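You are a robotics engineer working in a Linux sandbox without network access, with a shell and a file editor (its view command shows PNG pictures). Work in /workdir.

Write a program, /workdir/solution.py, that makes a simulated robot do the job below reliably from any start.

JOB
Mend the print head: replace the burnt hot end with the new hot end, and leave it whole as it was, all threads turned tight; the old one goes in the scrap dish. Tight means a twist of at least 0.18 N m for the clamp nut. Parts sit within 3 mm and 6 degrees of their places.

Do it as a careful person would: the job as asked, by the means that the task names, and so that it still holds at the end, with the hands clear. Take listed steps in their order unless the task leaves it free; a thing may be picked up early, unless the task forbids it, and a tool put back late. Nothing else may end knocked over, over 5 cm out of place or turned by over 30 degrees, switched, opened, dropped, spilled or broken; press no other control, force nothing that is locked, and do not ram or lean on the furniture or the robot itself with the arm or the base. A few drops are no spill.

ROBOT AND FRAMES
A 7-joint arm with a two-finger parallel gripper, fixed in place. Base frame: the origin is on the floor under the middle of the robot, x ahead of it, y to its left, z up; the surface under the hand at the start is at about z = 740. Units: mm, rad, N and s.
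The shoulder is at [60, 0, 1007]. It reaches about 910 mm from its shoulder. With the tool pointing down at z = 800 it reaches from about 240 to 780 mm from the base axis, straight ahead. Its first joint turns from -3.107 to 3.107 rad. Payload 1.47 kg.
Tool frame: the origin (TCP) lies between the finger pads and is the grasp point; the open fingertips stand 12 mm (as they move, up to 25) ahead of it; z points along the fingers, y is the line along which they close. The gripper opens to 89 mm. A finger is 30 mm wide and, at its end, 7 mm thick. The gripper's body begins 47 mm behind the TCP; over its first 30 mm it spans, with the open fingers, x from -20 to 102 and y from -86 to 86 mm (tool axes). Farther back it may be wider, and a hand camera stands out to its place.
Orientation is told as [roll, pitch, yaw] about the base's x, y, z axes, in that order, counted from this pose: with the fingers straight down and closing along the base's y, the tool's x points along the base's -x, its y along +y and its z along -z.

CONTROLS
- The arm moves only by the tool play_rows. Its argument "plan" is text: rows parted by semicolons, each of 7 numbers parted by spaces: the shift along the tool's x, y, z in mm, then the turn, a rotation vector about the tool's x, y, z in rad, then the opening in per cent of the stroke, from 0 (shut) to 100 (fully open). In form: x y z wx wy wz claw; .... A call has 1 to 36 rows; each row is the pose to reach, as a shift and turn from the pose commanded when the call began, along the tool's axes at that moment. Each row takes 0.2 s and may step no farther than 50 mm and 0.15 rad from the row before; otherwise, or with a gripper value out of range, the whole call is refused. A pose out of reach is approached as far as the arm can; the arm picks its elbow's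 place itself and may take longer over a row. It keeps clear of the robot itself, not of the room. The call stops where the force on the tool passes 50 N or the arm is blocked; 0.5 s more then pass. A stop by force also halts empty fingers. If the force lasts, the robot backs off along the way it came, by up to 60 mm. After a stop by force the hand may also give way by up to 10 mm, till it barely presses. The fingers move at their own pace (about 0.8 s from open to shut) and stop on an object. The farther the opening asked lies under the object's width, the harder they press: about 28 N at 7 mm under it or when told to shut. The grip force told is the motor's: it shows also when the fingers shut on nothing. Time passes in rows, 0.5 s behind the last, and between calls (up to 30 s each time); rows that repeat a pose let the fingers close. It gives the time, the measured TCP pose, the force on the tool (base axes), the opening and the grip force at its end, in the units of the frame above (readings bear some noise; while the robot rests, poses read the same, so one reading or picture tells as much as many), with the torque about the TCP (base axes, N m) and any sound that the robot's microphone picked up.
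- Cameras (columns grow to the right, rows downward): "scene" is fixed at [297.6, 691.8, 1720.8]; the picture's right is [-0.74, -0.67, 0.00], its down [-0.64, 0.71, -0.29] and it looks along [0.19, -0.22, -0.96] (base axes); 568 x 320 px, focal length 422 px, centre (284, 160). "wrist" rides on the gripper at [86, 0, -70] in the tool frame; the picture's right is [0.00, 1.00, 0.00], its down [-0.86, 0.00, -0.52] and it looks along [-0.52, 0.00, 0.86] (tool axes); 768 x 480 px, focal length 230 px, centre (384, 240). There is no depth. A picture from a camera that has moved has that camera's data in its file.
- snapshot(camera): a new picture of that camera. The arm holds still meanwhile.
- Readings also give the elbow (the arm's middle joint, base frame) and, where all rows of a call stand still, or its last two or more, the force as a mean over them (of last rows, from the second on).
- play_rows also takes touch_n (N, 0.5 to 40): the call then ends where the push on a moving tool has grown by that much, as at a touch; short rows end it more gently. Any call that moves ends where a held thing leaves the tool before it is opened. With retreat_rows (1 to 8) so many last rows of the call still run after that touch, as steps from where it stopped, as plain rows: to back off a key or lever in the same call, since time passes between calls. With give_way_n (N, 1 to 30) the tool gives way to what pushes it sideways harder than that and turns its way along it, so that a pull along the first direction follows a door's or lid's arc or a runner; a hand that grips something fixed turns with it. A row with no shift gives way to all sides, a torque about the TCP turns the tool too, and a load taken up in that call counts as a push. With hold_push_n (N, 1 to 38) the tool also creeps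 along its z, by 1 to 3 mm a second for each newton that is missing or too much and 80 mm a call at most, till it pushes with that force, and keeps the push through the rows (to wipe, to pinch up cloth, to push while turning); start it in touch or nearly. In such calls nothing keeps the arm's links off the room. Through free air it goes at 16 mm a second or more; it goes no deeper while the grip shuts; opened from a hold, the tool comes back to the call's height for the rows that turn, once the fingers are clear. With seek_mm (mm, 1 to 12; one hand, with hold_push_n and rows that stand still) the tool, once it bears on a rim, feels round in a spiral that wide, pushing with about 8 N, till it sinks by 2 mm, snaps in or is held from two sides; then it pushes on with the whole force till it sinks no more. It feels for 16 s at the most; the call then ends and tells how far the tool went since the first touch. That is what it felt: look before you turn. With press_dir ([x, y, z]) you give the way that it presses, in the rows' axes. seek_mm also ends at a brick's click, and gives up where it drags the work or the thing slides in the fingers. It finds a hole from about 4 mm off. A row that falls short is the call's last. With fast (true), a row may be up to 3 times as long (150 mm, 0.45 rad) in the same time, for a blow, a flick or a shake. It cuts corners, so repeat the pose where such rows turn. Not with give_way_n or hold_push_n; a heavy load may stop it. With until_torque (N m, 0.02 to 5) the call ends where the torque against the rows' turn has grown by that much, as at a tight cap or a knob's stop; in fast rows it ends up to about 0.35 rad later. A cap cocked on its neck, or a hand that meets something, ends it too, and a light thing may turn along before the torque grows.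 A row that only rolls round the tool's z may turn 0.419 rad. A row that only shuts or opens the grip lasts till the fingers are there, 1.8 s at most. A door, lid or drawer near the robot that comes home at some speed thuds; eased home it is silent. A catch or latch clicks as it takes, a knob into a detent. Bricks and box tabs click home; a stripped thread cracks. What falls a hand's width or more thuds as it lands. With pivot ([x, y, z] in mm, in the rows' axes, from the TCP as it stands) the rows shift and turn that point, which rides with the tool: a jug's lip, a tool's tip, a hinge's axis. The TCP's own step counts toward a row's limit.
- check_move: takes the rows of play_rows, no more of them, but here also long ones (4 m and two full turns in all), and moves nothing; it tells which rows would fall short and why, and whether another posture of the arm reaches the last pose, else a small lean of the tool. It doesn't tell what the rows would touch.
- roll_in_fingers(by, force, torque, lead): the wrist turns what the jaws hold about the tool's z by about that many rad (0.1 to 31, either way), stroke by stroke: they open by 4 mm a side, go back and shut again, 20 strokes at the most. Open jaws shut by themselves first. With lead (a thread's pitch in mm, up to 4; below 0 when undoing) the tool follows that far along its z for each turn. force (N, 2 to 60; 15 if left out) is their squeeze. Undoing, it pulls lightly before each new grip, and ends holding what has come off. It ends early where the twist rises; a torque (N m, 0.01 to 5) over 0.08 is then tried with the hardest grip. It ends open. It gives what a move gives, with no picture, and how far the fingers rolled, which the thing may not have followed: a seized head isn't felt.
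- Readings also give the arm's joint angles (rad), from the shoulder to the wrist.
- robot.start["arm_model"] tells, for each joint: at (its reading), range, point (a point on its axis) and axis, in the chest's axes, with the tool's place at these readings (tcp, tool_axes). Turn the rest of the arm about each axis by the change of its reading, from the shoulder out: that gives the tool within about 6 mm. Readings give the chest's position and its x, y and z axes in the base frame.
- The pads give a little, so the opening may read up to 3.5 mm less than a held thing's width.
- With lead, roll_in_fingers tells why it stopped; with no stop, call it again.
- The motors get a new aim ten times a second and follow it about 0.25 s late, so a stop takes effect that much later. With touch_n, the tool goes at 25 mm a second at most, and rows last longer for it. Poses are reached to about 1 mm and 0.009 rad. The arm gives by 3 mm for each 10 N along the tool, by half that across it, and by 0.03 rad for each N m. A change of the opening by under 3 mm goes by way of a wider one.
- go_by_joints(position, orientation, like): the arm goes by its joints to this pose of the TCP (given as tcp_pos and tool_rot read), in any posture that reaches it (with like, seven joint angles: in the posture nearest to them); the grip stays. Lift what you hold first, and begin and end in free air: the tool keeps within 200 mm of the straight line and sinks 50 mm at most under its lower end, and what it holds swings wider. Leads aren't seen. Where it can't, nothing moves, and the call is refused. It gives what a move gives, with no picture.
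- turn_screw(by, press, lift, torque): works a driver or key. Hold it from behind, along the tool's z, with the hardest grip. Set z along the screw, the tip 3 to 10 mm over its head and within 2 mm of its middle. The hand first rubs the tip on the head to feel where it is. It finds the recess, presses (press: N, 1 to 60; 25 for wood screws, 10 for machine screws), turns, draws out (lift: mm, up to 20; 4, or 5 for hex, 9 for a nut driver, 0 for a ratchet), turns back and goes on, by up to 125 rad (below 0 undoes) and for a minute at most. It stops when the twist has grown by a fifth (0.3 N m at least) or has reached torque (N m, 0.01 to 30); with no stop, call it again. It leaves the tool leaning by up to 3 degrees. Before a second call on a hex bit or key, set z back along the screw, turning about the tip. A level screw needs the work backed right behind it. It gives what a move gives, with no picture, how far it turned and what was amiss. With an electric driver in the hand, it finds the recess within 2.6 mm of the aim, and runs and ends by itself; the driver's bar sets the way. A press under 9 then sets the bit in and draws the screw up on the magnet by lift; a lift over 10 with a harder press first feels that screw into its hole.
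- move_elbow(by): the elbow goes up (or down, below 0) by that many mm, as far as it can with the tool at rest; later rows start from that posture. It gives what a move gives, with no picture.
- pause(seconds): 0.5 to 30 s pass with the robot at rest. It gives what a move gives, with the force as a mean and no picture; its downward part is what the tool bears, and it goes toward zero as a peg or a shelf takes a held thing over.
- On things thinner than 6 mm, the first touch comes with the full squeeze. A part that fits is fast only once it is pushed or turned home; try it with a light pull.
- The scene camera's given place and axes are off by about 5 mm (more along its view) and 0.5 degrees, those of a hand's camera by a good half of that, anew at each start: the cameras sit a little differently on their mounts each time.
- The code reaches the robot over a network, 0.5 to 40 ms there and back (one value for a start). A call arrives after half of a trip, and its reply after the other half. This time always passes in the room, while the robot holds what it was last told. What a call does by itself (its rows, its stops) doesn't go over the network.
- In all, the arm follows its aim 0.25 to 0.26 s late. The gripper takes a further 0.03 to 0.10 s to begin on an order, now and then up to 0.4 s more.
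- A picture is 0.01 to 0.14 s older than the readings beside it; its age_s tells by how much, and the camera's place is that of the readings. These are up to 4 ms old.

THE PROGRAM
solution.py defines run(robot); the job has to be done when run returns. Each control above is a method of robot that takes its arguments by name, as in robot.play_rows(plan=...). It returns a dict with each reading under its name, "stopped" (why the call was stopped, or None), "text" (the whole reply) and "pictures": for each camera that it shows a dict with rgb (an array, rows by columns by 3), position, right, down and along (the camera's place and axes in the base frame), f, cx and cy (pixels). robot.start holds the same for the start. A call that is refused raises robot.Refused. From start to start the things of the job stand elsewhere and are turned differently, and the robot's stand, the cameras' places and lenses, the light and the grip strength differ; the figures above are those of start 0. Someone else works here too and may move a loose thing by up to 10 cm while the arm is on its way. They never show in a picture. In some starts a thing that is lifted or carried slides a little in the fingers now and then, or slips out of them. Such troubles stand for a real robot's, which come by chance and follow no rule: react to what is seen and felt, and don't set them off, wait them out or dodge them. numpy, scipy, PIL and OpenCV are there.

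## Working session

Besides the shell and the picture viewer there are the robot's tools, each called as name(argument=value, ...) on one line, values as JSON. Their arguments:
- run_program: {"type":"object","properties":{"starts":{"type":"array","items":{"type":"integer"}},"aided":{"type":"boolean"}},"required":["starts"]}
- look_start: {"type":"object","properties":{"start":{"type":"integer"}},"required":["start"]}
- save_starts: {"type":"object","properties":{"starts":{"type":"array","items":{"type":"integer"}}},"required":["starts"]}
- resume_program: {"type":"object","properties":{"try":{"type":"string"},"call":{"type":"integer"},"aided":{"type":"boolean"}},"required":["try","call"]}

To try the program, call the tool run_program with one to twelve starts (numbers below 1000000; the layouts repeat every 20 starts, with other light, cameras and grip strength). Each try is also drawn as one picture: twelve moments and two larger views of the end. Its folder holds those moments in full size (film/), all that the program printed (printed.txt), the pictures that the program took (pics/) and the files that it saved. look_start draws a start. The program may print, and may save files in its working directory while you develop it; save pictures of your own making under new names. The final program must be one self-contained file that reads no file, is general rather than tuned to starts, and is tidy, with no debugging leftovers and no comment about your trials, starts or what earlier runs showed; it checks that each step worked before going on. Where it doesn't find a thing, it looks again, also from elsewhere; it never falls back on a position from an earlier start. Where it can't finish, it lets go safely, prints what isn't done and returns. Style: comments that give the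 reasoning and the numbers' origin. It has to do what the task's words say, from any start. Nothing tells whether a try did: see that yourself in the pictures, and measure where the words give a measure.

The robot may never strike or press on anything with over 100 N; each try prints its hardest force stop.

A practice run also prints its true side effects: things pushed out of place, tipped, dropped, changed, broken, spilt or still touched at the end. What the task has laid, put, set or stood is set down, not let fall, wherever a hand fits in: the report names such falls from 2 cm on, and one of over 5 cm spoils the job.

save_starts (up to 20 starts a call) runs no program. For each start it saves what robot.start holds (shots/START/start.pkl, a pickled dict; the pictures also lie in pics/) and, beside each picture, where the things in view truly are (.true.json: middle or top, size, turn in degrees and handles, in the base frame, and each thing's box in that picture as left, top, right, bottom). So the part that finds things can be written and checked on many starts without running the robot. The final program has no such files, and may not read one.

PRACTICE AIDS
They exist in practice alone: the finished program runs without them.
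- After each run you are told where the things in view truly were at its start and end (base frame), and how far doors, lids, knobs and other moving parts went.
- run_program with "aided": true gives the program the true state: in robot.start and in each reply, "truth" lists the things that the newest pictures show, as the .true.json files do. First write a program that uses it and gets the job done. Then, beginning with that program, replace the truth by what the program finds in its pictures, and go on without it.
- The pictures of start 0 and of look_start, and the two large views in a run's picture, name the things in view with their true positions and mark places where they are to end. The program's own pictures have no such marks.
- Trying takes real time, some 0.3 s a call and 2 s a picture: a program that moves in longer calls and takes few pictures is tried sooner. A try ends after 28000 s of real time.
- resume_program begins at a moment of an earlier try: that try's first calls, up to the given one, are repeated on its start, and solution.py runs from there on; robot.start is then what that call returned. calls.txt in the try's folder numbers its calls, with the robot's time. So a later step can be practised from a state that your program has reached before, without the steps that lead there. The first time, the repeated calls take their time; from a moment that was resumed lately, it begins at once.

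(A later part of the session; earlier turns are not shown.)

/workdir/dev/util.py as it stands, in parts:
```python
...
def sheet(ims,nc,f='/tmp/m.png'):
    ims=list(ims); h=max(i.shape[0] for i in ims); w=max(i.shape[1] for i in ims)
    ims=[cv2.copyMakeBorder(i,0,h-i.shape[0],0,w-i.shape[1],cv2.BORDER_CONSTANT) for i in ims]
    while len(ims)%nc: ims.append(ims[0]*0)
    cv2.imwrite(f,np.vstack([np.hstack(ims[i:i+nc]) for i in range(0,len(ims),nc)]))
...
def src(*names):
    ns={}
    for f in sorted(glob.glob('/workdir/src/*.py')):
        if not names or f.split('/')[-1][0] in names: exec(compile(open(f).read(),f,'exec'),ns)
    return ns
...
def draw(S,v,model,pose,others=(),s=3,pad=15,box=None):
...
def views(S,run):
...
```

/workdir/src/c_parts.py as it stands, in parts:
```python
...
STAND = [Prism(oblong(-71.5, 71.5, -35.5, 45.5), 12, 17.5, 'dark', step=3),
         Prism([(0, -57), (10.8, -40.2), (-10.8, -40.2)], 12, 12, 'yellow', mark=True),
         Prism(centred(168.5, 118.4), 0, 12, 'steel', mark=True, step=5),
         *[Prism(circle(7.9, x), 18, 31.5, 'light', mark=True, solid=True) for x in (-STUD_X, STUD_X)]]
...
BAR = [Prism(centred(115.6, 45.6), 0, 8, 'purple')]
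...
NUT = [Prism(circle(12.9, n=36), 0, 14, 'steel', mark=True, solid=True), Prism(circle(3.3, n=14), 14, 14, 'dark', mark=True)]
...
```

run_program(starts=[2,3,4,5,6,7,8,9,10,11,12,13], aided=true)

```text
start 2: the program ran to its end; ended at 89 s after 67 calls; force stops 0; side effects: none; picture: runs/014_start2/film.png
truly, at the start (base frame, mm): print head stand middle [602.0, -74.0, 765.0], turned -99.0 degrees; new hot end middle [536.0, 239.0, 747.0], turned 75.0 degrees; clamp bar middle [602.0, -74.0, 780.0], turned -99.0 degrees; cooling fan middle [602.0, -74.0, 785.0], turned -99.0 degrees; fan cowl middle [602.0, -74.0, 779.0], turned -99.0 degrees; burnt hot end middle [593.0, -72.0, 765.0], turned -99.0 degrees; dish top [791.0, -44.0, 744.0], turned -88.0 degrees
truly, at the end (base frame, mm): print head stand middle [602.0, -74.0, 765.0], turned -99.0 degrees; new hot end middle [536.0, 239.0, 747.0], turned 75.0 degrees; clamp bar middle [602.0, -74.0, 780.0], turned -99.0 degrees; cooling fan middle [506.0, 57.0, 745.0], turned -84.0 degrees; clamp nut middle [609.0, -30.0, 787.0], turned -99.0 degrees; clamp nut middle [595.0, -117.0, 787.0], turned -99.0 degrees; fan cowl middle [446.0, -82.0, 761.0], turned -103.0 degrees; burnt hot end middle [593.0, -72.0, 765.0], turned -99.0 degrees; dish top [791.0, -44.0, 744.0], turned -88.0 degrees; scrap dish middle [791.0, -44.0, 754.0], turned -88.0 degrees; print head leaflet middle [970.0, -7.0, 873.0], turned -91.0 degrees
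Trying again: the first nut is not to be seen on the head.
Trying again: the first nut is not to be seen on the head.
Trying again: the first nut is not to be seen on the head.
Trying again: the first nut is not to be seen on the head.
Trying again: the first nut is not to be seen on the head.
Trying again: the first nut is not to be seen on the head.
Trying again: the first nut is not to be seen on the head.
Trying again: the first nut is not to be seen on the head.
Stopped: the same step keeps going wrong. Not done: take off the first nut; take off the second nut; take off the clamp bar; put the burnt hot end into the scrap dish; fit the new hot end; fit the clamp bar; fit the first nut; fit the second nut; fit the fan; fit the cowl.

start 3: the program ran to its end; ended at 92 s after 67 calls; force stops 0; side effects: none; picture: runs/014_start3/film.png
truly, at the start (base frame, mm): print head stand middle [636.0, 58.0, 765.0], turned -98.0 degrees; new hot end middle [464.0, -37.0, 747.0], turned -103.0 degrees; cooling fan middle [636.0, 58.0, 785.0], turned -98.0 degrees; fan cowl middle [636.0, 58.0, 779.0], turned -98.0 degrees; burnt hot end middle [626.0, 59.0, 765.0], turned -98.0 degrees; dish top [570.0, -187.0, 744.0], turned -102.0 degrees; scrap dish middle [570.0, -187.0, 754.0], turned -102.0 degrees
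truly, at the end (base frame, mm): print head stand middle [636.0, 58.0, 765.0], turned -98.0 degrees; new hot end middle [464.0, -37.0, 747.0], turned -103.0 degrees; clamp bar middle [636.0, 58.0, 780.0], turned -98.0 degrees; cooling fan middle [567.0, 218.0, 745.0], turned -79.0 degrees; clamp nut middle [642.0, 101.0, 787.0], turned -98.0 degrees; clamp nut middle [630.0, 14.0, 787.0], turned -98.0 degrees; fan cowl middle [489.0, 115.0, 761.0], turned -88.0 degrees; burnt hot end middle [627.0, 59.0, 765.0], turned -98.0 degrees; dish top [570.0, -187.0, 744.0], turned -102.0 degrees; print head leaflet middle [873.0, -35.0, 873.0], turned -91.0 degrees; thumb nut middle [650.0, 360.0, 747.0], turned -90.0 degrees; long spacer middle [595.0, 360.0, 751.0], turned -90.0 degrees; short spacer middle [545.0, 360.0, 745.0], turned -90.0 degrees; scrap dish middle [570.0, -187.0, 754.0], turned -102.0 degrees; pillar middle [645.0, 410.0, 757.0], turned -90.0 degrees; pillar middle [595.0, 410.0, 757.0], turned -90.0 degrees
Trying again: the first nut is not to be seen on the head.
Trying again: the first nut is not to be seen on the head.
Trying again: the first nut is not to be seen on the head.
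Trying again: the first nut is not to be seen on the head.
Trying again: the first nut is not to be seen on the head.
Trying again: the first nut is not to be seen on the head.
Trying again: the first nut is not to be seen on the head.
Trying again: the first nut is not to be seen on the head.
Stopped: the same step keeps going wrong. Not done: take off the first nut; take off the second nut; take off the clamp bar; put the burnt hot end into the scrap dish; fit the new hot end; fit the clamp bar; fit the first nut; fit the second nut; fit the fan; fit the cowl.

start 4: the program ran to its end; ended at 87 s after 67 calls; force stops 0; side effects: none; picture: runs/014_start4/film.png
truly, at the start (base frame, mm): print head stand middle [463.0, 393.0, 765.0], turned -56.0 degrees; new hot end middle [507.0, 563.0, 747.0], turned 129.0 degrees; clamp bar middle [463.0, 393.0, 780.0], turned -56.0 degrees; cooling fan middle [463.0, 393.0, 785.0], turned -56.0 degrees; fan cowl middle [463.0, 393.0, 779.0], turned -56.0 degrees; burnt hot end middle [455.0, 387.0, 765.0], turned -56.0 degrees; dish top [651.0, 273.0, 744.0], turned -70.0 degrees; scrap dish middle [651.0, 273.0, 754.0], turned -70.0 degrees
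truly, at the end (base frame, mm): print head stand middle [463.0, 393.0, 765.0], turned -56.0 degrees; new hot end middle [507.0, 563.0, 747.0], turned 129.0 degrees; clamp bar middle [463.0, 393.0, 780.0], turned -56.0 degrees; cooling fan middle [427.0, 238.0, 745.0], turned -67.0 degrees; clamp nut middle [438.0, 429.0, 787.0], turned -56.0 degrees; clamp nut middle [488.0, 356.0, 787.0], turned -56.0 degrees; fan cowl middle [326.0, 321.0, 761.0], turned -50.0 degrees; burnt hot end middle [455.0, 387.0, 765.0], turned -56.0 degrees; dish top [651.0, 273.0, 744.0], turned -70.0 degrees; scrap dish middle [651.0, 273.0, 754.0], turned -70.0 degrees; short spacer middle [545.0, 760.0, 745.0], turned -90.0 degrees; long spacer middle [595.0, 760.0, 751.0], turned -90.0 degrees; thumb nut middle [650.0, 760.0, 747.0], turned -90.0 degrees; print head leaflet middle [870.0, 370.0, 873.0], turned -87.0 degrees
Trying again: the first nut is not to be seen on the head.
Trying again: the first nut is not to be seen on the head.
Trying again: the first nut is not to be seen on the head.
Trying again: the first nut is not to be seen on the head.
Trying again: the first nut is not to be seen on the head.
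Trying again: the first nut is not to be seen on the head.
Trying again: the first nut is not to be seen on the head.
Trying again: the first nut is not to be seen on the head.
Stopped: the same step keeps going wrong. Not done: take off the first nut; take off the second nut; take off the clamp bar; put the burnt hot end into the scrap dish; fit the new hot end; fit the clamp bar; fit the first nut; fit the second nut; fit the fan; fit the cowl.

start 5: the program ran to its end; ended at 103 s after 78 calls; force stops 0; side effects: none; picture: runs/014_start5/film.png
truly, at the start (base frame, mm): print head stand middle [720.0, 237.0, 765.0], turned -86.0 degrees; new hot end middle [625.0, 385.0, 747.0], turned -169.0 degrees; cooling fan middle [720.0, 237.0, 785.0], turned -86.0 degrees; fan cowl middle [720.0, 237.0, 779.0], turned -86.0 degrees; burnt hot end middle [710.0, 237.0, 765.0], turned -86.0 degrees; dish top [641.0, 9.0, 744.0], turned -74.0 degrees; scrap dish middle [641.0, 9.0, 754.0], turned -74.0 degrees
truly, at the end (base frame, mm): print head stand middle [720.0, 237.0, 765.0], turned -86.0 degrees; new hot end middle [625.0, 385.0, 747.0], turned -169.0 degrees; clamp bar middle [720.0, 237.0, 780.0], turned -86.0 degrees; cooling fan middle [483.0, 173.0, 745.0], turned -84.0 degrees; clamp nut middle [716.0, 281.0, 787.0], turned -86.0 degrees; clamp nut middle [723.0, 194.0, 787.0], turned -86.0 degrees; fan cowl middle [567.0, 217.0, 761.0], turned -83.0 degrees; burnt hot end middle [710.0, 237.0, 765.0], turned -86.0 degrees; dish top [641.0, 9.0, 744.0], turned -74.0 degrees; print head leaflet middle [917.0, 147.0, 873.0], turned -92.0 degrees; scrap dish middle [641.0, 9.0, 754.0], turned -74.0 degrees; thumb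 nut middle [700.0, 560.0, 747.0], turned -90.0 degrees; long spacer middle [645.0, 560.0, 751.0], turned -90.0 degrees; short spacer middle [595.0, 560.0, 745.0], turned -90.0 degrees; short spacer middle [545.0, 560.0, 745.0], turned -90.0 degrees; pillar middle [695.0, 610.0, 757.0], turned -90.0 degrees
Trying again: the fan slipped out of the fingers.
Trying again: the arm was stopped in flight: stopped in row 3: the held thing left the tool; the commanded pose is now the measured one.
Trying again: the first nut is not to be seen on the head.
Trying again: the first nut is not to be seen on the head.
Trying again: the first nut is not to be seen on the head.
Trying again: the first nut is not to be seen on the head.
Trying again: the first nut is not to be seen on the head.
Trying again: the first nut is not to be seen on the head.
Trying again: the first nut is not to be seen on the head.
Trying again: the first nut is not to be seen on the head.
Stopped: the same step keeps going wrong. Not done: take off the first nut; take off the second nut; take off the clamp bar; put the burnt hot end into the scrap dish; fit the new hot end; fit the clamp bar; fit the first nut; fit the second nut; fit the fan; fit the cowl.

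start 6: the program ran to its end; ended at 94 s after 67 calls; force stops 0; side effects: none; picture: runs/014_start6/film.png
truly, at the start (base frame, mm): print head stand middle [573.0, 46.0, 765.0], turned -65.0 degrees; new hot end middle [726.0, 319.0, 747.0], turned 171.0 degrees; cooling fan middle [573.0, 46.0, 785.0], turned -65.0 degrees; fan cowl middle [573.0, 46.0, 779.0], turned -65.0 degrees; burnt hot end middle [564.0, 42.0, 765.0], turned -65.0 degrees; dish top [747.0, -16.0, 744.0], turned -103.0 degrees; scrap dish middle [747.0, -16.0, 754.0], turned -103.0 degrees
truly, at the end (base frame, mm): print head stand middle [573.0, 46.0, 765.0], turned -65.0 degrees; new hot end middle [726.0, 319.0, 747.0], turned 171.0 degrees; clamp bar middle [573.0, 46.0, 780.0], turned -65.0 degrees; cooling fan middle [678.0, 110.0, 745.0], turned -60.0 degrees; clamp nut middle [554.0, 86.0, 787.0], turned -65.0 degrees; clamp nut middle [592.0, 6.0, 787.0], turned -65.0 degrees; fan cowl middle [439.0, -31.0, 761.0], turned -75.0 degrees; burnt hot end middle [564.0, 42.0, 765.0], turned -65.0 degrees; dish top [747.0, -16.0, 744.0], turned -103.0 degrees; scrap dish middle [747.0, -16.0, 754.0], turned -103.0 degrees; print head leaflet middle [968.0, 101.0, 873.0], turned -89.0 degrees
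Trying again: the first nut is not to be seen on the head.
Trying again: the first nut is not to be seen on the head.
Trying again: the first nut is not to be seen on the head.
Trying again: the first nut is not to be seen on the head.
Trying again: the first nut is not to be seen on the head.
Trying again: the first nut is not to be seen on the head.
Trying again: the first nut is not to be seen on the head.
Trying again: the first nut is not to be seen on the head.
Stopped: the same step keeps going wrong. Not done: take off the first nut; take off the second nut; take off the clamp bar; put the burnt hot end into the scrap dish; fit the new hot end; fit the clamp bar; fit the first nut; fit the second nut; fit the fan; fit the cowl.

start 7: the program ran to its end; ended at 92 s after 67 calls; force stops 0; side effects: none; picture: runs/014_start7/film.png
truly, at the start (base frame, mm): print head stand middle [492.0, 137.0, 765.0], turned -72.0 degrees; new hot end middle [678.0, 94.0, 747.0], turned -160.0 degrees; clamp bar middle [492.0, 137.0, 780.0], turned -72.0 degrees; cooling fan middle [493.0, 137.0, 785.0], turned -72.0 degrees; fan cowl middle [492.0, 137.0, 779.0], turned -72.0 degrees; burnt hot end middle [483.0, 134.0, 765.0], turned -72.0 degrees; dish top [578.0, -90.0, 744.0], turned -64.0 degrees; short spacer middle [495.0, 410.0, 745.0], turned -90.0 degrees; short spacer middle [545.0, 410.0, 745.0], turned -90.0 degrees; pillar middle [495.0, 460.0, 757.0], turned -90.0 degrees; pillar middle [545.0, 460.0, 757.0], turned -90.0 degrees; long spacer middle [595.0, 410.0, 751.0], turned -90.0 degrees; pillar middle [595.0, 460.0, 757.0], turned -90.0 degrees
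truly, at the end (base frame, mm): print head stand middle [492.0, 137.0, 765.0], turned -72.0 degrees; new hot end middle [678.0, 94.0, 747.0], turned -160.0 degrees; clamp bar middle [492.0, 137.0, 780.0], turned -72.0 degrees; cooling fan middle [609.0, 173.0, 745.0], turned -72.0 degrees; clamp nut middle [479.0, 179.0, 787.0], turned -72.0 degrees; clamp nut middle [506.0, 95.0, 787.0], turned -72.0 degrees; fan cowl middle [348.0, 85.0, 761.0], turned -73.0 degrees; burnt hot end middle [483.0, 134.0, 765.0], turned -72.0 degrees; dish top [578.0, -90.0, 744.0], turned -64.0 degrees; short spacer middle [495.0, 410.0, 745.0], turned -90.0 degrees; short spacer middle [545.0, 410.0, 745.0], turned -90.0 degrees; long spacer middle [595.0, 410.0, 751.0], turned -90.0 degrees; pillar middle [495.0, 460.0, 757.0], turned -90.0 degrees; pillar middle [545.0, 460.0, 757.0], turned -90.0 degrees; thumb nut middle [650.0, 410.0, 747.0], turned -90.0 degrees; scrap dish middle [578.0, -90.0, 754.0], turned -64.0 degrees
Trying again: the first nut is not to be seen on the head.
Trying again: the first nut is not to be seen on the head.
Trying again: the first nut is not to be seen on the head.
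Trying again: the first nut is not to be seen on the head.
Trying again: the first nut is not to be seen on the head.
Trying again: the first nut is not to be seen on the head.
Trying again: the first nut is not to be seen on the head.
Trying again: the first nut is not to be seen on the head.
Stopped: the same step keeps going wrong. Not done: take off the first nut; take off the second nut; take off the clamp bar; put the burnt hot end into the scrap dish; fit the new hot end; fit the clamp bar; fit the first nut; fit the second nut; fit the fan; fit the cowl.

start 8: the program ran to its end; ended at 92 s after 67 calls; force stops 0; side effects: none; picture: runs/014_start8/film.png
truly, at the start (base frame, mm): print head stand middle [701.0, 105.0, 765.0], turned -126.0 degrees; new hot end middle [527.0, 67.0, 747.0], turned 137.0 degrees; cooling fan middle [701.0, 105.0, 785.0], turned -126.0 degrees; fan cowl middle [701.0, 105.0, 779.0], turned -126.0 degrees; burnt hot end middle [694.0, 111.0, 765.0], turned -126.0 degrees; dish top [732.0, -104.0, 744.0], turned -103.0 degrees; short spacer middle [545.0, 410.0, 745.0], turned -90.0 degrees; short spacer middle [595.0, 410.0, 745.0], turned -90.0 degrees; pillar middle [545.0, 460.0, 757.0], turned -90.0 degrees; long spacer middle [645.0, 410.0, 751.0], turned -90.0 degrees; pillar middle [595.0, 460.0, 757.0], turned -90.0 degrees; pillar middle [645.0, 460.0, 757.0], turned -90.0 degrees; thumb nut middle [700.0, 410.0, 747.0], turned -90.0 degrees
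truly, at the end (base frame, mm): print head stand middle [701.0, 105.0, 765.0], turned -126.0 degrees; new hot end middle [527.0, 67.0, 747.0], turned 137.0 degrees; clamp bar middle [701.0, 105.0, 780.0], turned -126.0 degrees; cooling fan middle [631.0, 214.0, 745.0], turned -115.0 degrees; clamp nut middle [727.0, 141.0, 787.0], turned -126.0 degrees; clamp nut middle [675.0, 70.0, 787.0], turned -126.0 degrees; fan cowl middle [598.0, -43.0, 761.0], turned -140.0 degrees; burnt hot end middle [694.0, 111.0, 765.0], turned -126.0 degrees; dish top [732.0, -104.0, 744.0], turned -103.0 degrees; print head leaflet middle [920.0, 34.0, 873.0], turned -90.0 degrees; scrap dish middle [732.0, -104.0, 754.0], turned -103.0 degrees; thumb nut middle [700.0, 410.0, 747.0], turned -90.0 degrees; long spacer middle [645.0, 410.0, 751.0], turned -90.0 degrees; thumb nut middle [750.0, 455.0, 747.0], turned -90.0 degrees
Trying again: the first nut is not to be seen on the head.
Trying again: the first nut is not to be seen on the head.
Trying again: the first nut is not to be seen on the head.
Trying again: the first nut is not to be seen on the head.
Trying again: the first nut is not to be seen on the head.
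Trying again: the first nut is not to be seen on the head.
Trying again: the first nut is not to be seen on the head.
Trying again: the first nut is not to be seen on the head.
Stopped: the same step keeps going wrong. Not done: take off the first nut; take off the second nut; take off the clamp bar; put the burnt hot end into the scrap dish; fit the new hot end; fit the clamp bar; fit the first nut; fit the second nut; fit the fan; fit the cowl.

start 9: the program ran to its end; ended at 87 s after 67 calls; force stops 0; side effects: none; picture: runs/014_start9/film.png
truly, at the start (base frame, mm): print head stand middle [540.0, 53.0, 765.0], turned -65.0 degrees; new hot end middle [564.0, 229.0, 747.0], turned -155.0 degrees; clamp bar middle [540.0, 53.0, 780.0], turned -65.0 degrees; cooling fan middle [540.0, 53.0, 785.0], turned -65.0 degrees; fan cowl middle [540.0, 53.0, 779.0], turned -65.0 degrees; burnt hot end middle [532.0, 49.0, 765.0], turned -65.0 degrees; dish top [605.0, -136.0, 744.0], turned -92.0 degrees; short spacer middle [495.0, 410.0, 745.0], turned -90.0 degrees; short spacer middle [545.0, 410.0, 745.0], turned -90.0 degrees; pillar middle [495.0, 460.0, 757.0], turned -90.0 degrees; long spacer middle [595.0, 410.0, 751.0], turned -90.0 degrees; pillar middle [545.0, 460.0, 757.0], turned -90.0 degrees; pillar middle [595.0, 460.0, 757.0], turned -90.0 degrees; thumb nut middle [650.0, 410.0, 747.0], turned -90.0 degrees; pillar middle [645.0, 460.0, 757.0], turned -90.0 degrees; thumb nut middle [700.0, 455.0, 747.0], turned -90.0 degrees
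truly, at the end (base frame, mm): print head stand middle [540.0, 53.0, 765.0], turned -65.0 degrees; new hot end middle [564.0, 229.0, 747.0], turned -155.0 degrees; clamp bar middle [540.0, 53.0, 780.0], turned -65.0 degrees; cooling fan middle [645.0, 113.0, 745.0], turned -60.0 degrees; clamp nut middle [521.0, 93.0, 787.0], turned -65.0 degrees; clamp nut middle [559.0, 14.0, 787.0], turned -65.0 degrees; fan cowl middle [405.0, -15.0, 761.0], turned -73.0 degrees; burnt hot end middle [532.0, 49.0, 765.0], turned -65.0 degrees; dish top [605.0, -136.0, 744.0], turned -92.0 degrees; scrap dish middle [605.0, -136.0, 754.0], turned -92.0 degrees; print head leaflet middle [852.0, 2.0, 873.0], turned -89.0 degrees; short spacer middle [545.0, 410.0, 745.0], turned -90.0 degrees; short spacer middle [495.0, 410.0, 745.0], turned -90.0 degrees; long spacer middle [595.0, 410.0, 751.0], turned -90.0 degrees; thumb nut middle [650.0, 410.0, 747.0], turned -90.0 degrees; pillar middle [545.0, 460.0, 757.0], turned -90.0 degrees
Trying again: the first nut is not to be seen on the head.
Trying again: the first nut is not to be seen on the head.
Trying again: the first nut is not to be seen on the head.
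Trying again: the first nut is not to be seen on the head.
Trying again: the first nut is not to be seen on the head.
Trying again: the first nut is not to be seen on the head.
Trying again: the first nut is not to be seen on the head.
Trying again: the first nut is not to be seen on the head.
Stopped: the same step keeps going wrong. Not done: take off the first nut; take off the second nut; take off the clamp bar; put the burnt hot end into the scrap dish; fit the new hot end; fit the clamp bar; fit the first nut; fit the second nut; fit the fan; fit the cowl.

start 10: the program ran to its end; ended at 90 s after 67 calls; force stops 0; side effects: none; picture: runs/014_start10/film.png
truly, at the start (base frame, mm): print head stand middle [570.0, 192.0, 765.0], turned -73.0 degrees; new hot end middle [768.0, 405.0, 747.0], turned -34.0 degrees; cooling fan middle [570.0, 192.0, 785.0], turned -73.0 degrees; fan cowl middle [570.0, 192.0, 779.0], turned -73.0 degrees; burnt hot end middle [561.0, 189.0, 765.0], turned -73.0 degrees; dish top [724.0, 49.0, 744.0], turned -93.0 degrees; short spacer middle [545.0, 510.0, 745.0], turned -90.0 degrees
truly, at the end (base frame, mm): print head stand middle [570.0, 192.0, 765.0], turned -73.0 degrees; new hot end middle [768.0, 405.0, 747.0], turned -34.0 degrees; clamp bar middle [570.0, 192.0, 780.0], turned -73.0 degrees; cooling fan middle [500.0, 45.0, 745.0], turned -88.0 degrees; clamp nut middle [557.0, 234.0, 787.0], turned -73.0 degrees; clamp nut middle [583.0, 150.0, 787.0], turned -73.0 degrees; fan cowl middle [424.0, 152.0, 761.0], turned -71.0 degrees; burnt hot end middle [561.0, 189.0, 765.0], turned -73.0 degrees; dish top [724.0, 49.0, 744.0], turned -93.0 degrees; scrap dish middle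 [724.0, 49.0, 754.0], turned -93.0 degrees; pillar middle [545.0, 560.0, 757.0], turned -90.0 degrees; pillar middle [595.0, 560.0, 757.0], turned -90.0 degrees; print head leaflet middle [905.0, 103.0, 873.0], turned -90.0 degrees; pillar middle [645.0, 560.0, 757.0], turned -90.0 degrees; pillar middle [695.0, 560.0, 757.0], turned -90.0 degrees; thumb nut middle [750.0, 555.0, 747.0], turned -90.0 degrees
Trying again: the first nut is not to be seen on the head.
Trying again: the first nut is not to be seen on the head.
Trying again: the first nut is not to be seen on the head.
Trying again: the first nut is not to be seen on the head.
Trying again: the first nut is not to be seen on the head.
Trying again: the first nut is not to be seen on the head.
Trying again: the first nut is not to be seen on the head.
Trying again: the first nut is not to be seen on the head.
Stopped: the same step keeps going wrong. Not done: take off the first nut; take off the second nut; take off the clamp bar; put the burnt hot end into the scrap dish; fit the new hot end; fit the clamp bar; fit the first nut; fit the second nut; fit the fan; fit the cowl.

start 11: the program ran to its end; ended at 96 s after 67 calls; force stops 0; side effects: none; picture: runs/014_start11/film.png
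truly, at the start (base frame, mm): print head stand middle [475.0, 117.0, 765.0], turned -80.0 degrees; new hot end middle [622.0, 103.0, 747.0], turned -86.0 degrees; clamp bar middle [475.0, 117.0, 780.0], turned -80.0 degrees; cooling fan middle [475.0, 117.0, 785.0], turned -80.0 degrees; fan cowl middle [475.0, 117.0, 779.0], turned -80.0 degrees; burnt hot end middle [465.0, 115.0, 765.0], turned -80.0 degrees; dish top [685.0, -12.0, 744.0], turned -75.0 degrees; scrap dish middle [685.0, -12.0, 754.0], turned -75.0 degrees
truly, at the end (base frame, mm): print head stand middle [475.0, 117.0, 765.0], turned -80.0 degrees; new hot end middle [622.0, 103.0, 747.0], turned -86.0 degrees; clamp bar middle [475.0, 117.0, 780.0], turned -80.0 degrees; cooling fan middle [588.0, 182.0, 745.0], turned -77.0 degrees; clamp nut middle [467.0, 160.0, 787.0], turned -80.0 degrees; clamp nut middle [482.0, 73.0, 787.0], turned -80.0 degrees; fan cowl middle [503.0, -71.0, 761.0], turned -105.0 degrees; burnt hot end middle [465.0, 115.0, 765.0], turned -80.0 degrees; dish top [685.0, -12.0, 744.0], turned -75.0 degrees; scrap dish middle [685.0, -12.0, 754.0], turned -75.0 degrees; long spacer middle [595.0, 410.0, 751.0], turned -90.0 degrees; pillar middle [495.0, 460.0, 757.0], turned -90.0 degrees; pillar middle [545.0, 460.0, 757.0], turned -90.0 degrees; thumb nut middle [650.0, 410.0, 747.0], turned -90.0 degrees; pillar middle [595.0, 460.0, 757.0], turned -90.0 degrees; pillar middle [645.0, 460.0, 757.0], turned -90.0 degrees
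Trying again: the first nut is not to be seen on the head.
Trying again: the first nut is not to be seen on the head.
Trying again: the first nut is not to be seen on the head.
Trying again: the first nut is not to be seen on the head.
Trying again: the first nut is not to be seen on the head.
Trying again: the first nut is not to be seen on the head.
Trying again: the first nut is not to be seen on the head.
Trying again: the first nut is not to be seen on the head.
Stopped: the same step keeps going wrong. Not done: take off the first nut; take off the second nut; take off the clamp bar; put the burnt hot end into the scrap dish; fit the new hot end; fit the clamp bar; fit the first nut; fit the second nut; fit the fan; fit the cowl.

start 12: the program ran to its end; ended at 93 s after 67 calls; force stops 0; side effects: none; picture: runs/014_start12/film.png
truly, at the start (base frame, mm): print head stand middle [535.0, 82.0, 765.0], turned -87.0 degrees; new hot end middle [525.0, 384.0, 747.0], turned -84.0 degrees; clamp bar middle [535.0, 82.0, 780.0], turned -87.0 degrees; cooling fan middle [535.0, 82.0, 785.0], turned -87.0 degrees; fan cowl middle [535.0, 82.0, 779.0], turned -87.0 degrees; burnt hot end middle [526.0, 81.0, 765.0], turned -87.0 degrees; dish top [690.0, 41.0, 744.0], turned -95.0 degrees; scrap dish middle [690.0, 41.0, 754.0], turned -95.0 degrees
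truly, at the end (base frame, mm): print head stand middle [535.0, 82.0, 765.0], turned -87.0 degrees; new hot end middle [525.0, 384.0, 747.0], turned -84.0 degrees; clamp bar middle [535.0, 82.0, 780.0], turned -87.0 degrees; cooling fan middle [499.0, -71.0, 745.0], turned -106.0 degrees; clamp nut middle [533.0, 126.0, 787.0], turned -87.0 degrees; clamp nut middle [537.0, 38.0, 787.0], turned -87.0 degrees; fan cowl middle [382.0, 81.0, 761.0], turned -83.0 degrees; burnt hot end middle [526.0, 81.0, 765.0], turned -87.0 degrees; dish top [690.0, 41.0, 744.0], turned -95.0 degrees; scrap dish middle [690.0, 41.0, 754.0], turned -95.0 degrees; print head leaflet middle [865.0, 98.0, 873.0], turned -87.0 degrees; short spacer middle [545.0, 510.0, 745.0], turned -90.0 degrees; long spacer middle [595.0, 510.0, 751.0], turned -90.0 degrees; thumb nut middle [650.0, 510.0, 747.0], turned -90.0 degrees
Trying again: the first nut is not to be seen on the head.
Trying again: the first nut is not to be seen on the head.
Trying again: the first nut is not to be seen on the head.
Trying again: the first nut is not to be seen on the head.
Trying again: the first nut is not to be seen on the head.
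Trying again: the first nut is not to be seen on the head.
Trying again: the first nut is not to be seen on the head.
Trying again: the first nut is not to be seen on the head.
Stopped: the same step keeps going wrong. Not done: take off the first nut; take off the second nut; take off the clamp bar; put the burnt hot end into the scrap dish; fit the new hot end; fit the clamp bar; fit the first nut; fit the second nut; fit the fan; fit the cowl.

start 13: the program ran to its end; ended at 92 s after 67 calls; force stops 0; side effects: none; picture: runs/014_start13/film.png
truly, at the start (base frame, mm): print head stand middle [619.0, 239.0, 765.0], turned -99.0 degrees; new hot end middle [596.0, 408.0, 747.0], turned 73.0 degrees; cooling fan middle [619.0, 239.0, 785.0], turned -99.0 degrees; fan cowl middle [619.0, 239.0, 779.0], turned -99.0 degrees; burnt hot end middle [610.0, 241.0, 765.0], turned -99.0 degrees; dish top [792.0, 119.0, 744.0], turned -76.0 degrees
truly, at the end (base frame, mm): print head stand middle [619.0, 239.0, 765.0], turned -99.0 degrees; new hot end middle [596.0, 408.0, 747.0], turned 73.0 degrees; clamp bar middle [619.0, 239.0, 780.0], turned -99.0 degrees; cooling fan middle [540.0, 103.0, 745.0], turned -110.0 degrees; clamp nut middle [626.0, 283.0, 787.0], turned -99.0 degrees; clamp nut middle [612.0, 196.0, 787.0], turned -99.0 degrees; fan cowl middle [463.0, 239.0, 761.0], turned -92.0 degrees; burnt hot end middle [610.0, 241.0, 765.0], turned -99.0 degrees; dish top [792.0, 119.0, 744.0], turned -76.0 degrees; short spacer middle [645.0, 510.0, 745.0], turned -90.0 degrees; short spacer middle [595.0, 510.0, 745.0], turned -90.0 degrees; scrap dish middle [792.0, 119.0, 754.0], turned -76.0 degrees; long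 spacer middle [695.0, 510.0, 751.0], turned -90.0 degrees; thumb nut middle [750.0, 510.0, 747.0], turned -90.0 degrees; pillar middle [645.0, 560.0, 757.0], turned -90.0 degrees; pillar middle [595.0, 560.0, 757.0], turned -90.0 degrees
Trying again: the first nut is not to be seen on the head.
Trying again: the first nut is not to be seen on the head.
Trying again: the first nut is not to be seen on the head.
Trying again: the first nut is not to be seen on the head.
Trying again: the first nut is not to be seen on the head.
Trying again: the first nut is not to be seen on the head.
Trying again: the first nut is not to be seen on the head.
Trying again: the first nut is not to be seen on the head.
Stopped: the same step keeps going wrong. Not done: take off the first nut; take off the second nut; take off the clamp bar; put the burnt hot end into the scrap dish; fit the new hot end; fit the clamp bar; fit the first nut; fit the second nut; fit the fan; fit the cowl.
```

```bash
cd /workdir && grep -h "first nut \[" runs/014_start*/log.txt | awk 'NR%8==1' | cut -c1-200; sed -n '/take_off fan/,/take_off first/p' runs/014_start5/log.txt | cut -c1-260; ls runs/014_start5 | head -40 | tr '\n' ' '; cat > dev/t9.py <<'E'
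from util import *
S=src(); globals().update(S)
ims=[]
for k in (2,3,4,5,6,7,8,9):
    V=views(S,f'014_start{k}'); v=list(V.values())[-1]; P=v.rec['places']
    o=[(BAR,P['clamp bar']),(STAND,P['stand'])]
    ims.append(draw(S,v,NUT,P['first nut'],o,s=4,box=45))
sheet(ims,4)
E
cd dev; python3 t9.py
```

```text
[78|105]   pic52 first nut [557.62 233.93 780.  ] y-72.9 t0.0 d[-0.24  0.08] ag 0.36/50 REJECTED TRUE [557. 234. 780.] y-73.0 t0 
[85|115]   pic52 first nut [467.56 159.79 780.  ] y-79.7 t0.0 d[-0.13  0.26] ag 0.36/50 REJECTED TRUE [467. 160. 780.] y-80.0 t0 
[81|102]   pic52 first nut [533.04 124.97 780.  ] y-87.4 t0.0 d[-0.09  0.28] ag 0.34/50 REJECTED TRUE [533. 126. 780.] y-87.0 t0 
[81|118]   pic52 first nut [626.34 282.74 780.  ] y-98.9 t0.0 d[-0.11  0.2 ] ag 0.36/50 REJECTED TRUE [626. 283. 780.] y-99.0 t0 
[78|97]   pic52 first nut [608.79 -30.57 780.  ] y-99.0 t0.0 d[-0.37  0.28] ag 0.36/50 REJECTED TRUE [609. -30. 780.] y-99.0 t0 
[81|103]   pic52 first nut [642.27 101.89 780.  ] y-97.4 t0.0 d[-0.3   0.29] ag 0.32/50 REJECTED TRUE [642. 101. 780.] y-98.0 t0 
[76|101]   pic52 first nut [438.78 429.17 780.  ] y-56.0 t0.0 d[-0.11  0.04] ag 0.28/50 REJECTED TRUE [438. 429. 780.] y-56.0 t0 
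[92|134]   pic63 first nut [716.66 281.59 780.  ] y-86.0 t0.0 d[-0.04  0.26] ag 0.30/50 REJECTED TRUE [716. 281. 780.] y-86.0 t0 
[82|103]   pic52 first nut [553.66  86.17 780.  ] y-64.8 t0.0 d[-0.02 -0.21] ag 0.30/50 REJECTED TRUE [554.  86. 780.] y-65.0 t0 
[80|116]   pic52 first nut [478.45 179.35 780.  ] y-72.2 t0.0 d[-0.29  0.04] ag 0.30/50 REJECTED TRUE [479. 179. 780.] y-72.0 t0 
[80|107]   pic52 first nut [727.21 140.66 780.  ] y-126.4 t0.0 d[ 0.17 -0.14] ag 0.32/50 REJECTED TRUE [727. 141. 780.] y-126.0 t0 
[76|100]   pic52 first nut [521.38  93.42 780.  ] y-64.5 t0.0 d[ 0.08 -0.09] ag 0.32/50 REJECTED TRUE [521.  93. 780.] y-65.0 t0 
[56|91] #33 take_off fan
[59|94]   pic36 stand [719.76 237.32 740.  ] y-86.0 t0.0 d[0.07 0.  ] ag 0.96/202  TRUE [720.  237.  739.5] y-86.0 t0 
[59|94]   pic36 fan [719.92 237.63 780.  ] y-85.9 t0.0 d[-0.29  0.18] ag 0.79/110  TRUE [720. 237. 780.] y-86.0 t0 
[64|98] #40 park fan
[70|107]   pic44 fan [484.82 172.99 785.2 ] y-83.2 t0.2 d[-0.44  0.3 ] ag 0.93/72  TRUE [484. 173. 785.] y-83.0 t0  inhand6 [-0.5   0.16 -1.1 ] [-0.13  3.65  0.17] 0.86
[72|109] PRINT Trying again: the fan slipped out of the fingers.
[72|109] #45 take_off fan
[72|110]    #46 play_rows {} [486.8, 174.5, 804.1] F [1.1, 0.3, 1.6] T -0.01 o 28.2 q7 -1.393 stopped in row 3: the held thing left the tool; the commanded pose is now the measured one
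[73|110] PRINT Trying again: the arm was stopped in flight: stopped in row 3: the held thing left the tool; the commanded pose is now the measured one.
[73|110] #46 take_off fan
[74|111]   pic48 fan [484.54 173.54 740.  ] y-83.5 t0.0 d[0.54 0.33] ag 1.00/110  TRUE [484. 174. 740.] y-83.0 t0 
[78|116]   pic52 fan [484.71 174.01 740.  ] y-83.2 t0.0 d[-0.45  0.23] ag 0.94/72  TRUE [484. 174. 740.] y-84.0 t0 
[78|116] #52 park fan
[81|121]   pic55 fan [483.46 173.52 785.1 ] y-83.2 t0.0 d[0.19 0.02] ag 0.96/72  TRUE [483. 174. 785.] y-84.0 t0  inhand6 [ 0.11 -0.06 -0.54] [-0.    2.28 -0.19] 0.81
[83|127]    #57 play_rows {'touch_n': 3} [483.0, 172.2, 765.8] F [0.9, 0.6, 0.0] T 0.0 o 39.9 q7 -1.445 stopped in row 11: touch
[86|127]    set down at -0.2
[88|130]   pic60 fan [483.22 173.05 740.  ] y-83.4 t0.0 d[ 0.35 -0.3 ] ag 0.99/110  TRUE [483. 173. 740.] y-84.0 t0 
[88|130] #60 take_off first nut
calls.txt film film.png free.png log.txt pics plays.txt printed.txt solution.py v004.png v008.png v011.png v014.png v017.png v020.png v028.png v033.png v036.png v044.png v048.png v052.png v055.png v060.png v063.png v065.png v067.png v069.png v071.png v073.png v075.png v077.png views.pkl 
```

View /tmp/m.png

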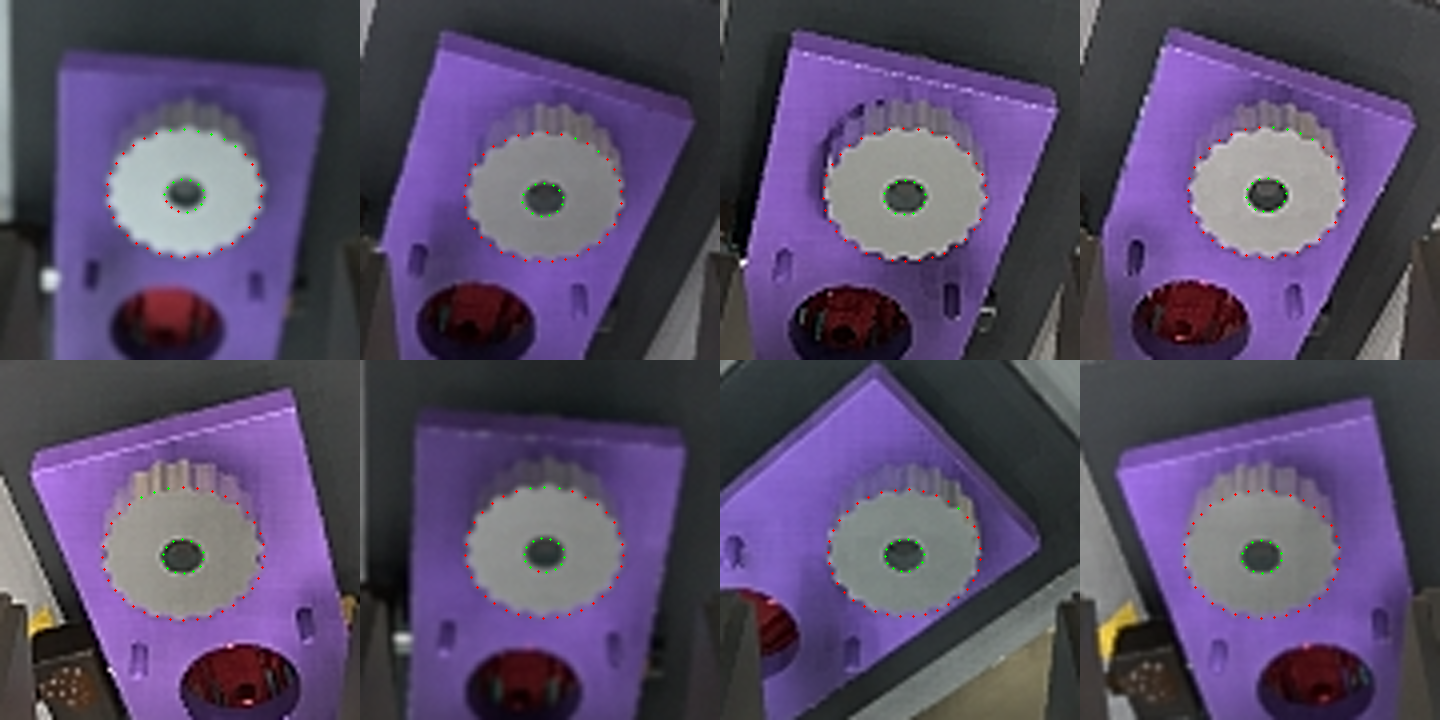

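```bash
cd /workdir && grep -h "set down at" runs/014_start*/log.txt | awk '{printf "%s ", $NF}'; echo; grep "inhand6" runs/014_start*/log.txt | cut -c10-250 | sed 's/log.txt:\[[0-9|]*\]//' ; grep -h "study_head [TF]" runs/014_start*/log.txt | cut -c1-150; sed -n '20,44p' runs/014_start5/plays.txt
```

```text
0.1 0.1 -0.2 0.2 -0.1 -0.0 -0.3 0.3 -0.3 0.2 4.2 0.2 -0.2 0.2 -0.3 -0.2 -0.5 0.4 -0.5 0.2 -0.1 0.4 -0.4 0.2 
start10/   pic28 cowl [423.72 152.18 783.7 ] y-71.4 t0.3 d[-0.11  0.26] ag 0.93/123  TRUE [423. 152. 784.] y-71.0 t0  inhand6 [-0.02  0.32 -0.61] [-0.08 -0.05 -0.08] 0.98
start10/   pic44 fan [500.1   44.83 783.9 ] y-87.7 t0.2 d[-0.59  0.85] ag 0.97/72  TRUE [499.  45. 784.] y-88.0 t0  inhand6 [ 0.01  0.9  -2.08] [ 0.01  4.   -0.11] 0.80
start11/   pic28 cowl [504.08 -72.96 785.4 ] y-104.4 t0.1 d[0.25 0.05] ag 1.00/123  TRUE [504. -73. 786.] y-105.0 t0  inhand6 [ 0.25 -0.04 -0.29] [-0.2   0.18 -0.11] 1.00
start11/   pic44 fan [585.76 180.6  784.9 ] y-76.2 t0.1 d[-0.   -0.22] ag 0.99/70  TRUE [585. 181. 785.] y-76.0 t0  inhand6 [-0.22 -0.24 -0.75] [-0.19  3.29 -0.02] 0.80
start12/   pic28 cowl [381.76  80.11 784.8 ] y-83.2 t0.2 d[ 0.52 -0.9 ] ag 0.94/123  TRUE [382.  81. 785.] y-83.0 t0  inhand6 [ 0.64 -0.91 -0.6 ] [-0.02 -0.16 -0.06] 1.00
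start12/   pic44 fan [497.21 -70.98 784.8 ] y-107.0 t0.2 d[ 0.21 -0.54] ag 0.92/72  TRUE [497. -71. 785.] y-107.0 t0  inhand6 [-0.35 -0.47 -0.33] [ 0.2   3.11 -0.32] 0.79
start13/   pic28 cowl [462.71 238.23 785.  ] y-91.5 t0.2 d[ 0.29 -0.11] ag 1.00/122  TRUE [463. 239. 785.] y-92.0 t0  inhand6 [ 0.37 -0.1  -0.29] [ 0.01 -0.1   0.04] 1.00
start13/   pic44 fan [541.14 102.95 784.9 ] y-109.5 t0.2 d[-0.15  0.61] ag 0.97/72  TRUE [541. 103. 785.] y-110.0 t0  inhand6 [-0.14  0.51 -1.03] [-0.29  3.27  0.07] 0.81
start2/   pic28 cowl [445.68 -81.99 785.  ] y-103.0 t0.1 d[0.16 0.2 ] ag 0.98/123  TRUE [446. -82. 785.] y-103.0 t0  inhand6 [0.18 0.15 0.12] [-0.11 -0.13  0.11] 0.98
start2/   pic44 fan [505.94  58.31 785.3 ] y-83.4 t0.2 d[0.68 0.55] ag 0.90/71  TRUE [506.  59. 785.] y-84.0 t0  inhand6 [ 1.18  0.62 -1.54] [ 0.5   2.8  -0.04] 0.73
start3/   pic28 cowl [488.95 115.73 782.  ] y-89.9 t0.0 d[ 0.09 -0.79] ag 0.37/126 REJECTED TRUE [489. 116. 778.] y-88.0 t0  inhand6 [ 0.23  0.11 -4.65] [-0.22 -0.2   0.06] 0.92
start3/   pic44 fan [567.04 219.17 785.3 ] y-78.8 t0.2 d[-0.68  0.8 ] ag 0.84/92  TRUE [566. 218. 785.] y-80.0 t0  inhand6 [-0.08  0.62 -0.8 ] [-0.48  0.19  0.79] 0.88
start4/   pic28 cowl [324.91 318.98 784.91] y-49.7 t0.3 d[ 0.21 -0.31] ag 0.99/123  TRUE [324. 319. 785.] y-50.0 t0  inhand6 [ 0.26 -0.33 -0.27] [-0.05 -0.03 -0.11] 1.00
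start4/   pic44 fan [428.41 236.6  783.6 ] y-67.1 t0.1 d[-0.33  0.24] ag 0.97/72  TRUE [428. 237. 784.] y-67.0 t0  inhand6 [-0.21  0.28 -0.14] [0.15 0.05 0.43] 0.97
start5/   pic28 cowl [566.86 216.5  784.7 ] y-82.6 t0.2 d[ 0.2  -0.26] ag 1.00/122  TRUE [567. 217. 785.] y-83.0 t0  inhand6 [ 0.23 -0.43 -0.26] [-0.32  0.01 -0.06] 1.00
start5/   pic44 fan [484.82 172.99 785.2 ] y-83.2 t0.2 d[-0.44  0.3 ] ag 0.93/72  TRUE [484. 173. 785.] y-83.0 t0  inhand6 [-0.5   0.16 -1.1 ] [-0.13  3.65  0.17] 0.86
start5/   pic55 fan [483.46 173.52 785.1 ] y-83.2 t0.0 d[0.19 0.02] ag 0.96/72  TRUE [483. 174. 785.] y-84.0 t0  inhand6 [ 0.11 -0.06 -0.54] [-0.    2.28 -0.19] 0.81
start6/   pic28 cowl [439.83 -31.76 782.1 ] y-74.7 t0.3 d[ 0.42 -0.25] ag 0.98/123  TRUE [440. -31. 782.] y-75.0 t0  inhand6 [ 0.47 -0.16 -0.45] [ 0.18 -0.03 -0.04] 0.99
start6/   pic44 fan [675.64 111.26 785.3 ] y-60.2 t0.2 d[-0.11 -0.48] ag 0.85/73  TRUE [676. 111. 785.] y-60.0 t0  inhand6 [ 0.15 -0.29 -1.36] [0.46 3.   0.07] 0.79
start7/   pic28 cowl [348.82  83.86 785.7 ] y-73.2 t0.2 d[-0.05  0.21] ag 0.97/123  TRUE [349.  84. 786.] y-73.0 t0  inhand6 [ 0.08  0.22 -0.6 ] [ 0.07 -0.17 -0.18] 1.00
start7/   pic44 fan [607.26 172.81 784.6 ] y-71.9 t0.0 d[-0.02 -0.43] ag 0.97/72  TRUE [608. 172. 784.] y-72.0 t0  inhand6 [ 1.02 -0.45 -1.29] [-0.35 -0.03  0.06] 1.00
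start8/   pic28 cowl [598.44 -43.04 785.1 ] y-140.5 t0.1 d[-0.14 -0.21] ag 0.90/122  TRUE [599. -43. 785.] y-140.0 t0  inhand6 [-0.02 -0.22 -0.61] [ 0.08 -0.08  0.01] 1.00
start8/   pic44 fan [629.49 212.74 785.  ] y-115.8 t0.3 d[-0.34  0.54] ag 0.96/72  TRUE [630. 212. 785.] y-115.0 t0  inhand6 [-0.33  0.95 -0.17] [1.4  0.73 0.35] 0.97
start9/   pic28 cowl [405.06 -15.74 784.6 ] y-73.3 t0.3 d[ 0.4  -0.19] ag 1.00/122  TRUE [405. -15. 785.] y-73.0 t0  inhand6 [ 0.4  -0.18  0.03] [ 0.01 -0.02 -0.04] 1.00
start9/   pic44 fan [645.78 113.03 784.7 ] y-59.4 t0.1 d[ 0.08 -0.32] ag 0.96/70  TRUE [646. 113. 784.] y-60.0 t0  inhand6 [ 0.35 -0.33 -0.32] [ 0.02 -0.02  0.19] 0.99
[27|47]   -> study_head True [570.34 192.02 740.  ] y-72.9 t0.0 mount [ 0.11  0.44 -7.35] [-1.71 -1.27 -1.74]
[33|53]   -> study_head True [474.98 116.63 740.  ] y-79.8 t0.0 mount [-0.95  0.67  2.7 ] [-5.37 -0.34  0.56]
[31|45]   -> study_head True [534.91  81.15 740.  ] y-87.4 t0.0 mount [-2.32  0.79 -2.56] [-0.88 -0.    4.18]
[28|57]   -> study_head True [619.17 239.14 740.  ] y-98.9 t0.0 mount [ 1.57 -0.74  0.66] [4.16 2.96 0.44]
[27|43]   -> study_head True [601.75 -73.86 740.  ] y-98.9 t0.0 mount [ 2.31  0.52 -4.12] [-3.71  1.19  0.79]
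[31|48]   -> study_head True [636.25  58.08 740.  ] y-97.5 t0.0 mount [-1.64 -1.45  0.39] [ 2.82 -0.17 -5.23]
[27|45]   -> study_head True [463.66 392.63 740.  ] y-56.0 t0.0 mount [ 0.66 -0.82  2.77] [0.21 3.43 1.05]
[28|55]   -> study_head True [719.47 237.43 740.  ] y-86.0 t0.0 mount [-1.2   3.77 -2.03] [-1.96  2.12 -4.03]
[31|45]   -> study_head True [572.63  45.92 740.  ] y-64.9 t0.0 mount [-2.85  0.83  3.89] [-0.63  0.64  2.17]
[27|54]   -> study_head True [492.22 137.4  740.  ] y-72.2 t0.0 mount [ 0.25  1.08 -0.9 ] [0.93 6.16 2.28]
[28|51]   -> study_head True [701.65 105.31 740.  ] y-126.4 t0.0 mount [ 0.05  1.63 -5.54] [-1.67  3.78 -3.16]
[26|38]   -> study_head True [540.48  53.38 740.  ] y-64.6 t0.0 mount [ 2.9   0.64 -1.59] [-3.82 -0.63 -2.41]
27 6 way [  0.    0.  -27.2] off [-0.46 -0.63 -0.3 ] rot [-1.73 -2.24  1.48] aimcorr [-0.23 -0.31 -0.15] F [-0.8  0.1  0. ] 
29 6 way [  0.23   0.31 -29.85] off [-0.06 -1.23  0.1 ] rot [-1.73 -2.24  1.48] aimcorr [-0.03 -0.5   0.04] F [ 0.3 -0.6 -0.3] 
30 11 way [  0.03   0.5  -20.04] off [-0.06 -0.33  4.7 ] rot [-1.73 -2.24  1.48] aimcorr [-0.03 -0.19  4.7 ] F [ 0.4  0.  -0.1] stop
31 1 way [0. 0. 0.] off [-0.04 -0.14 -0.  ] rot [-1.04 -1.34  0.89] aimcorr [0. 0. 0.] F [ 0.12 -0.1   0.17] 
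32 6 way [ 0.   0.  45.9] off [ 0.26 -0.84 -0.  ] rot [-1.04 -1.34  0.89] aimcorr [ 0.11 -0.35 -0.  ] F [-1.5  0.1  0.2] 
34 8 way [152.2   21.31  26.6 ] off [-0.05 -0.49 -0.5 ] rot [-0.5   6.98  1.38] aimcorr [-0.04 -0.4  -0.41] F [-0.07 -0.01  0.19] 
35 3 way [  0.04   0.4  -13.51] off [ 0.15  0.91 -0.38] rot [0.   0.   1.38] aimcorr [ 0.07  0.43 -0.18] F [-0.3 -0.1  0.2] 
37 3 way [ -0.06  -0.5  -13.82] off [-0.06  0.18  0.02] rot [0.   0.   1.74] aimcorr [-0.02  0.06  0.01] F [-0.4 -0.1 -0.3] 
38 4 way [  0.02  -0.06 -16.01] off [-0.16  0.28 -0.48] rot [0.   0.   1.74] aimcorr [-0.05  0.09 -0.15] F [ 0.   0.2 -0.7] 
39 1 way [0. 0. 0.] off [-0.11  0.19 -0.24] rot [0.   0.   1.05] aimcorr [0. 0. 0.] F [0.02 0.25 0.26] 
40 3 way [ 0.  0. 14.] off [-0.01  0.39  0.36] rot [ 0.14 -1.99  3.05] aimcorr [-0.    0.11  0.1 ] F [-0.2 -0.3 -0.5] 
41 11 way [-236.41  -63.82   29.96] off [-1.3   0.91  0.1 ] rot [-0.46  3.97 -2.74] aimcorr [-1.18  0.82  0.09] F [-0.39 -0.49 -0.23] 
42 2 way [ 1.18 -0.82 -0.09] off [ 0.6  -0.09  0.2 ] rot [-0.46  3.97 -2.74] aimcorr [0. 0. 0.] F [ 0.3 -0.2 -0.1] 
43 8 way [  0.    0.  -39.3] off [ 1.2  -0.89  0.2 ] rot [-0.46  3.97 -2.74] aimcorr [ 0.66 -0.49  0.11] F [ 0.4  0.5 -0.4] 
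45 7 way [ -0.66   0.49 -30.11] off [ 0.6   0.61 -0.5 ] rot [ 0.35 -2.98 -1.74] aimcorr [ 0.26  0.26 -0.21] F [ 0.8  0.  -0.9] 
46 6 way [ 0.6   0.09 69.51] off [  2.65   0.46 -45.9 ] rot [ 3.01 -8.72  0.73] aimcorr [  2.65   0.46 -45.9 ] F [1.1 0.3 1.6] stop
47 2 way [-2.65 -0.46 -8.02] off [-2.85 -0.44 -3.38] rot [ 0.99  0.11 -0.26] aimcorr [-2.85 -0.44 -3.38] F [ 0.   0.1 -0.8] 
49 3 way [  3.24  -0.06 -10.62] off [0.16 0.26 0.42] rot [ 0.99  0.11 -0.89] aimcorr [0.08 0.14 0.21] F [-0.2 -1.   0.3] 
50 4 way [ -0.08  -0.14 -16.21] off [-0.14 -0.24 -0.18] rot [ 0.99  0.11 -0.89] aimcorr [-0.05 -0.09 -0.07] F [-0.2 -0.2  0.7] 
51 1 way [0. 0. 0.] off [-0.08 -0.25 -0.01] rot [ 0.6   0.07 -0.54] aimcorr [0. 0. 0.] F [ 0.16 -0.2  -0.11] 
53 4 way [-1.33 -0.83 83.99] off [ 0.74 -0.02 -0.1 ] rot [-0.23  1.99 -1.22] aimcorr [ 0.45 -0.01 -0.06] F [-0.6  0.2 -0.5] 
54 8 way [ -0.45   0.01 -38.94] off [-0.06  0.28  0.1 ] rot [-0.    0.   -1.22] aimcorr [-0.03  0.13  0.05] F [-1.4  0.3 -0.5] 
56 7 way [  0.03  -0.13 -30.05] off [-0.16  0.08  0.2 ] rot [-0.    0.   -1.22] aimcorr [-0.06  0.03  0.08] F [-0.6  0.9  0. ] 
57 11 way [  0.06  -0.03 -20.08] off [-0.16 -0.42  4.8 ] rot [-0.    0.   -1.22] aimcorr [-0.06 -0.14  4.8 ] F [0.9 0.6 0. ] stop
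58 1 way [0. 0. 0.] off [-0.09 -0.28 -0.1 ] rot [-0.    0.   -0.73] aimcorr [0. 0. 0.] F [ 0.09 -0.03 -0.04] 
```

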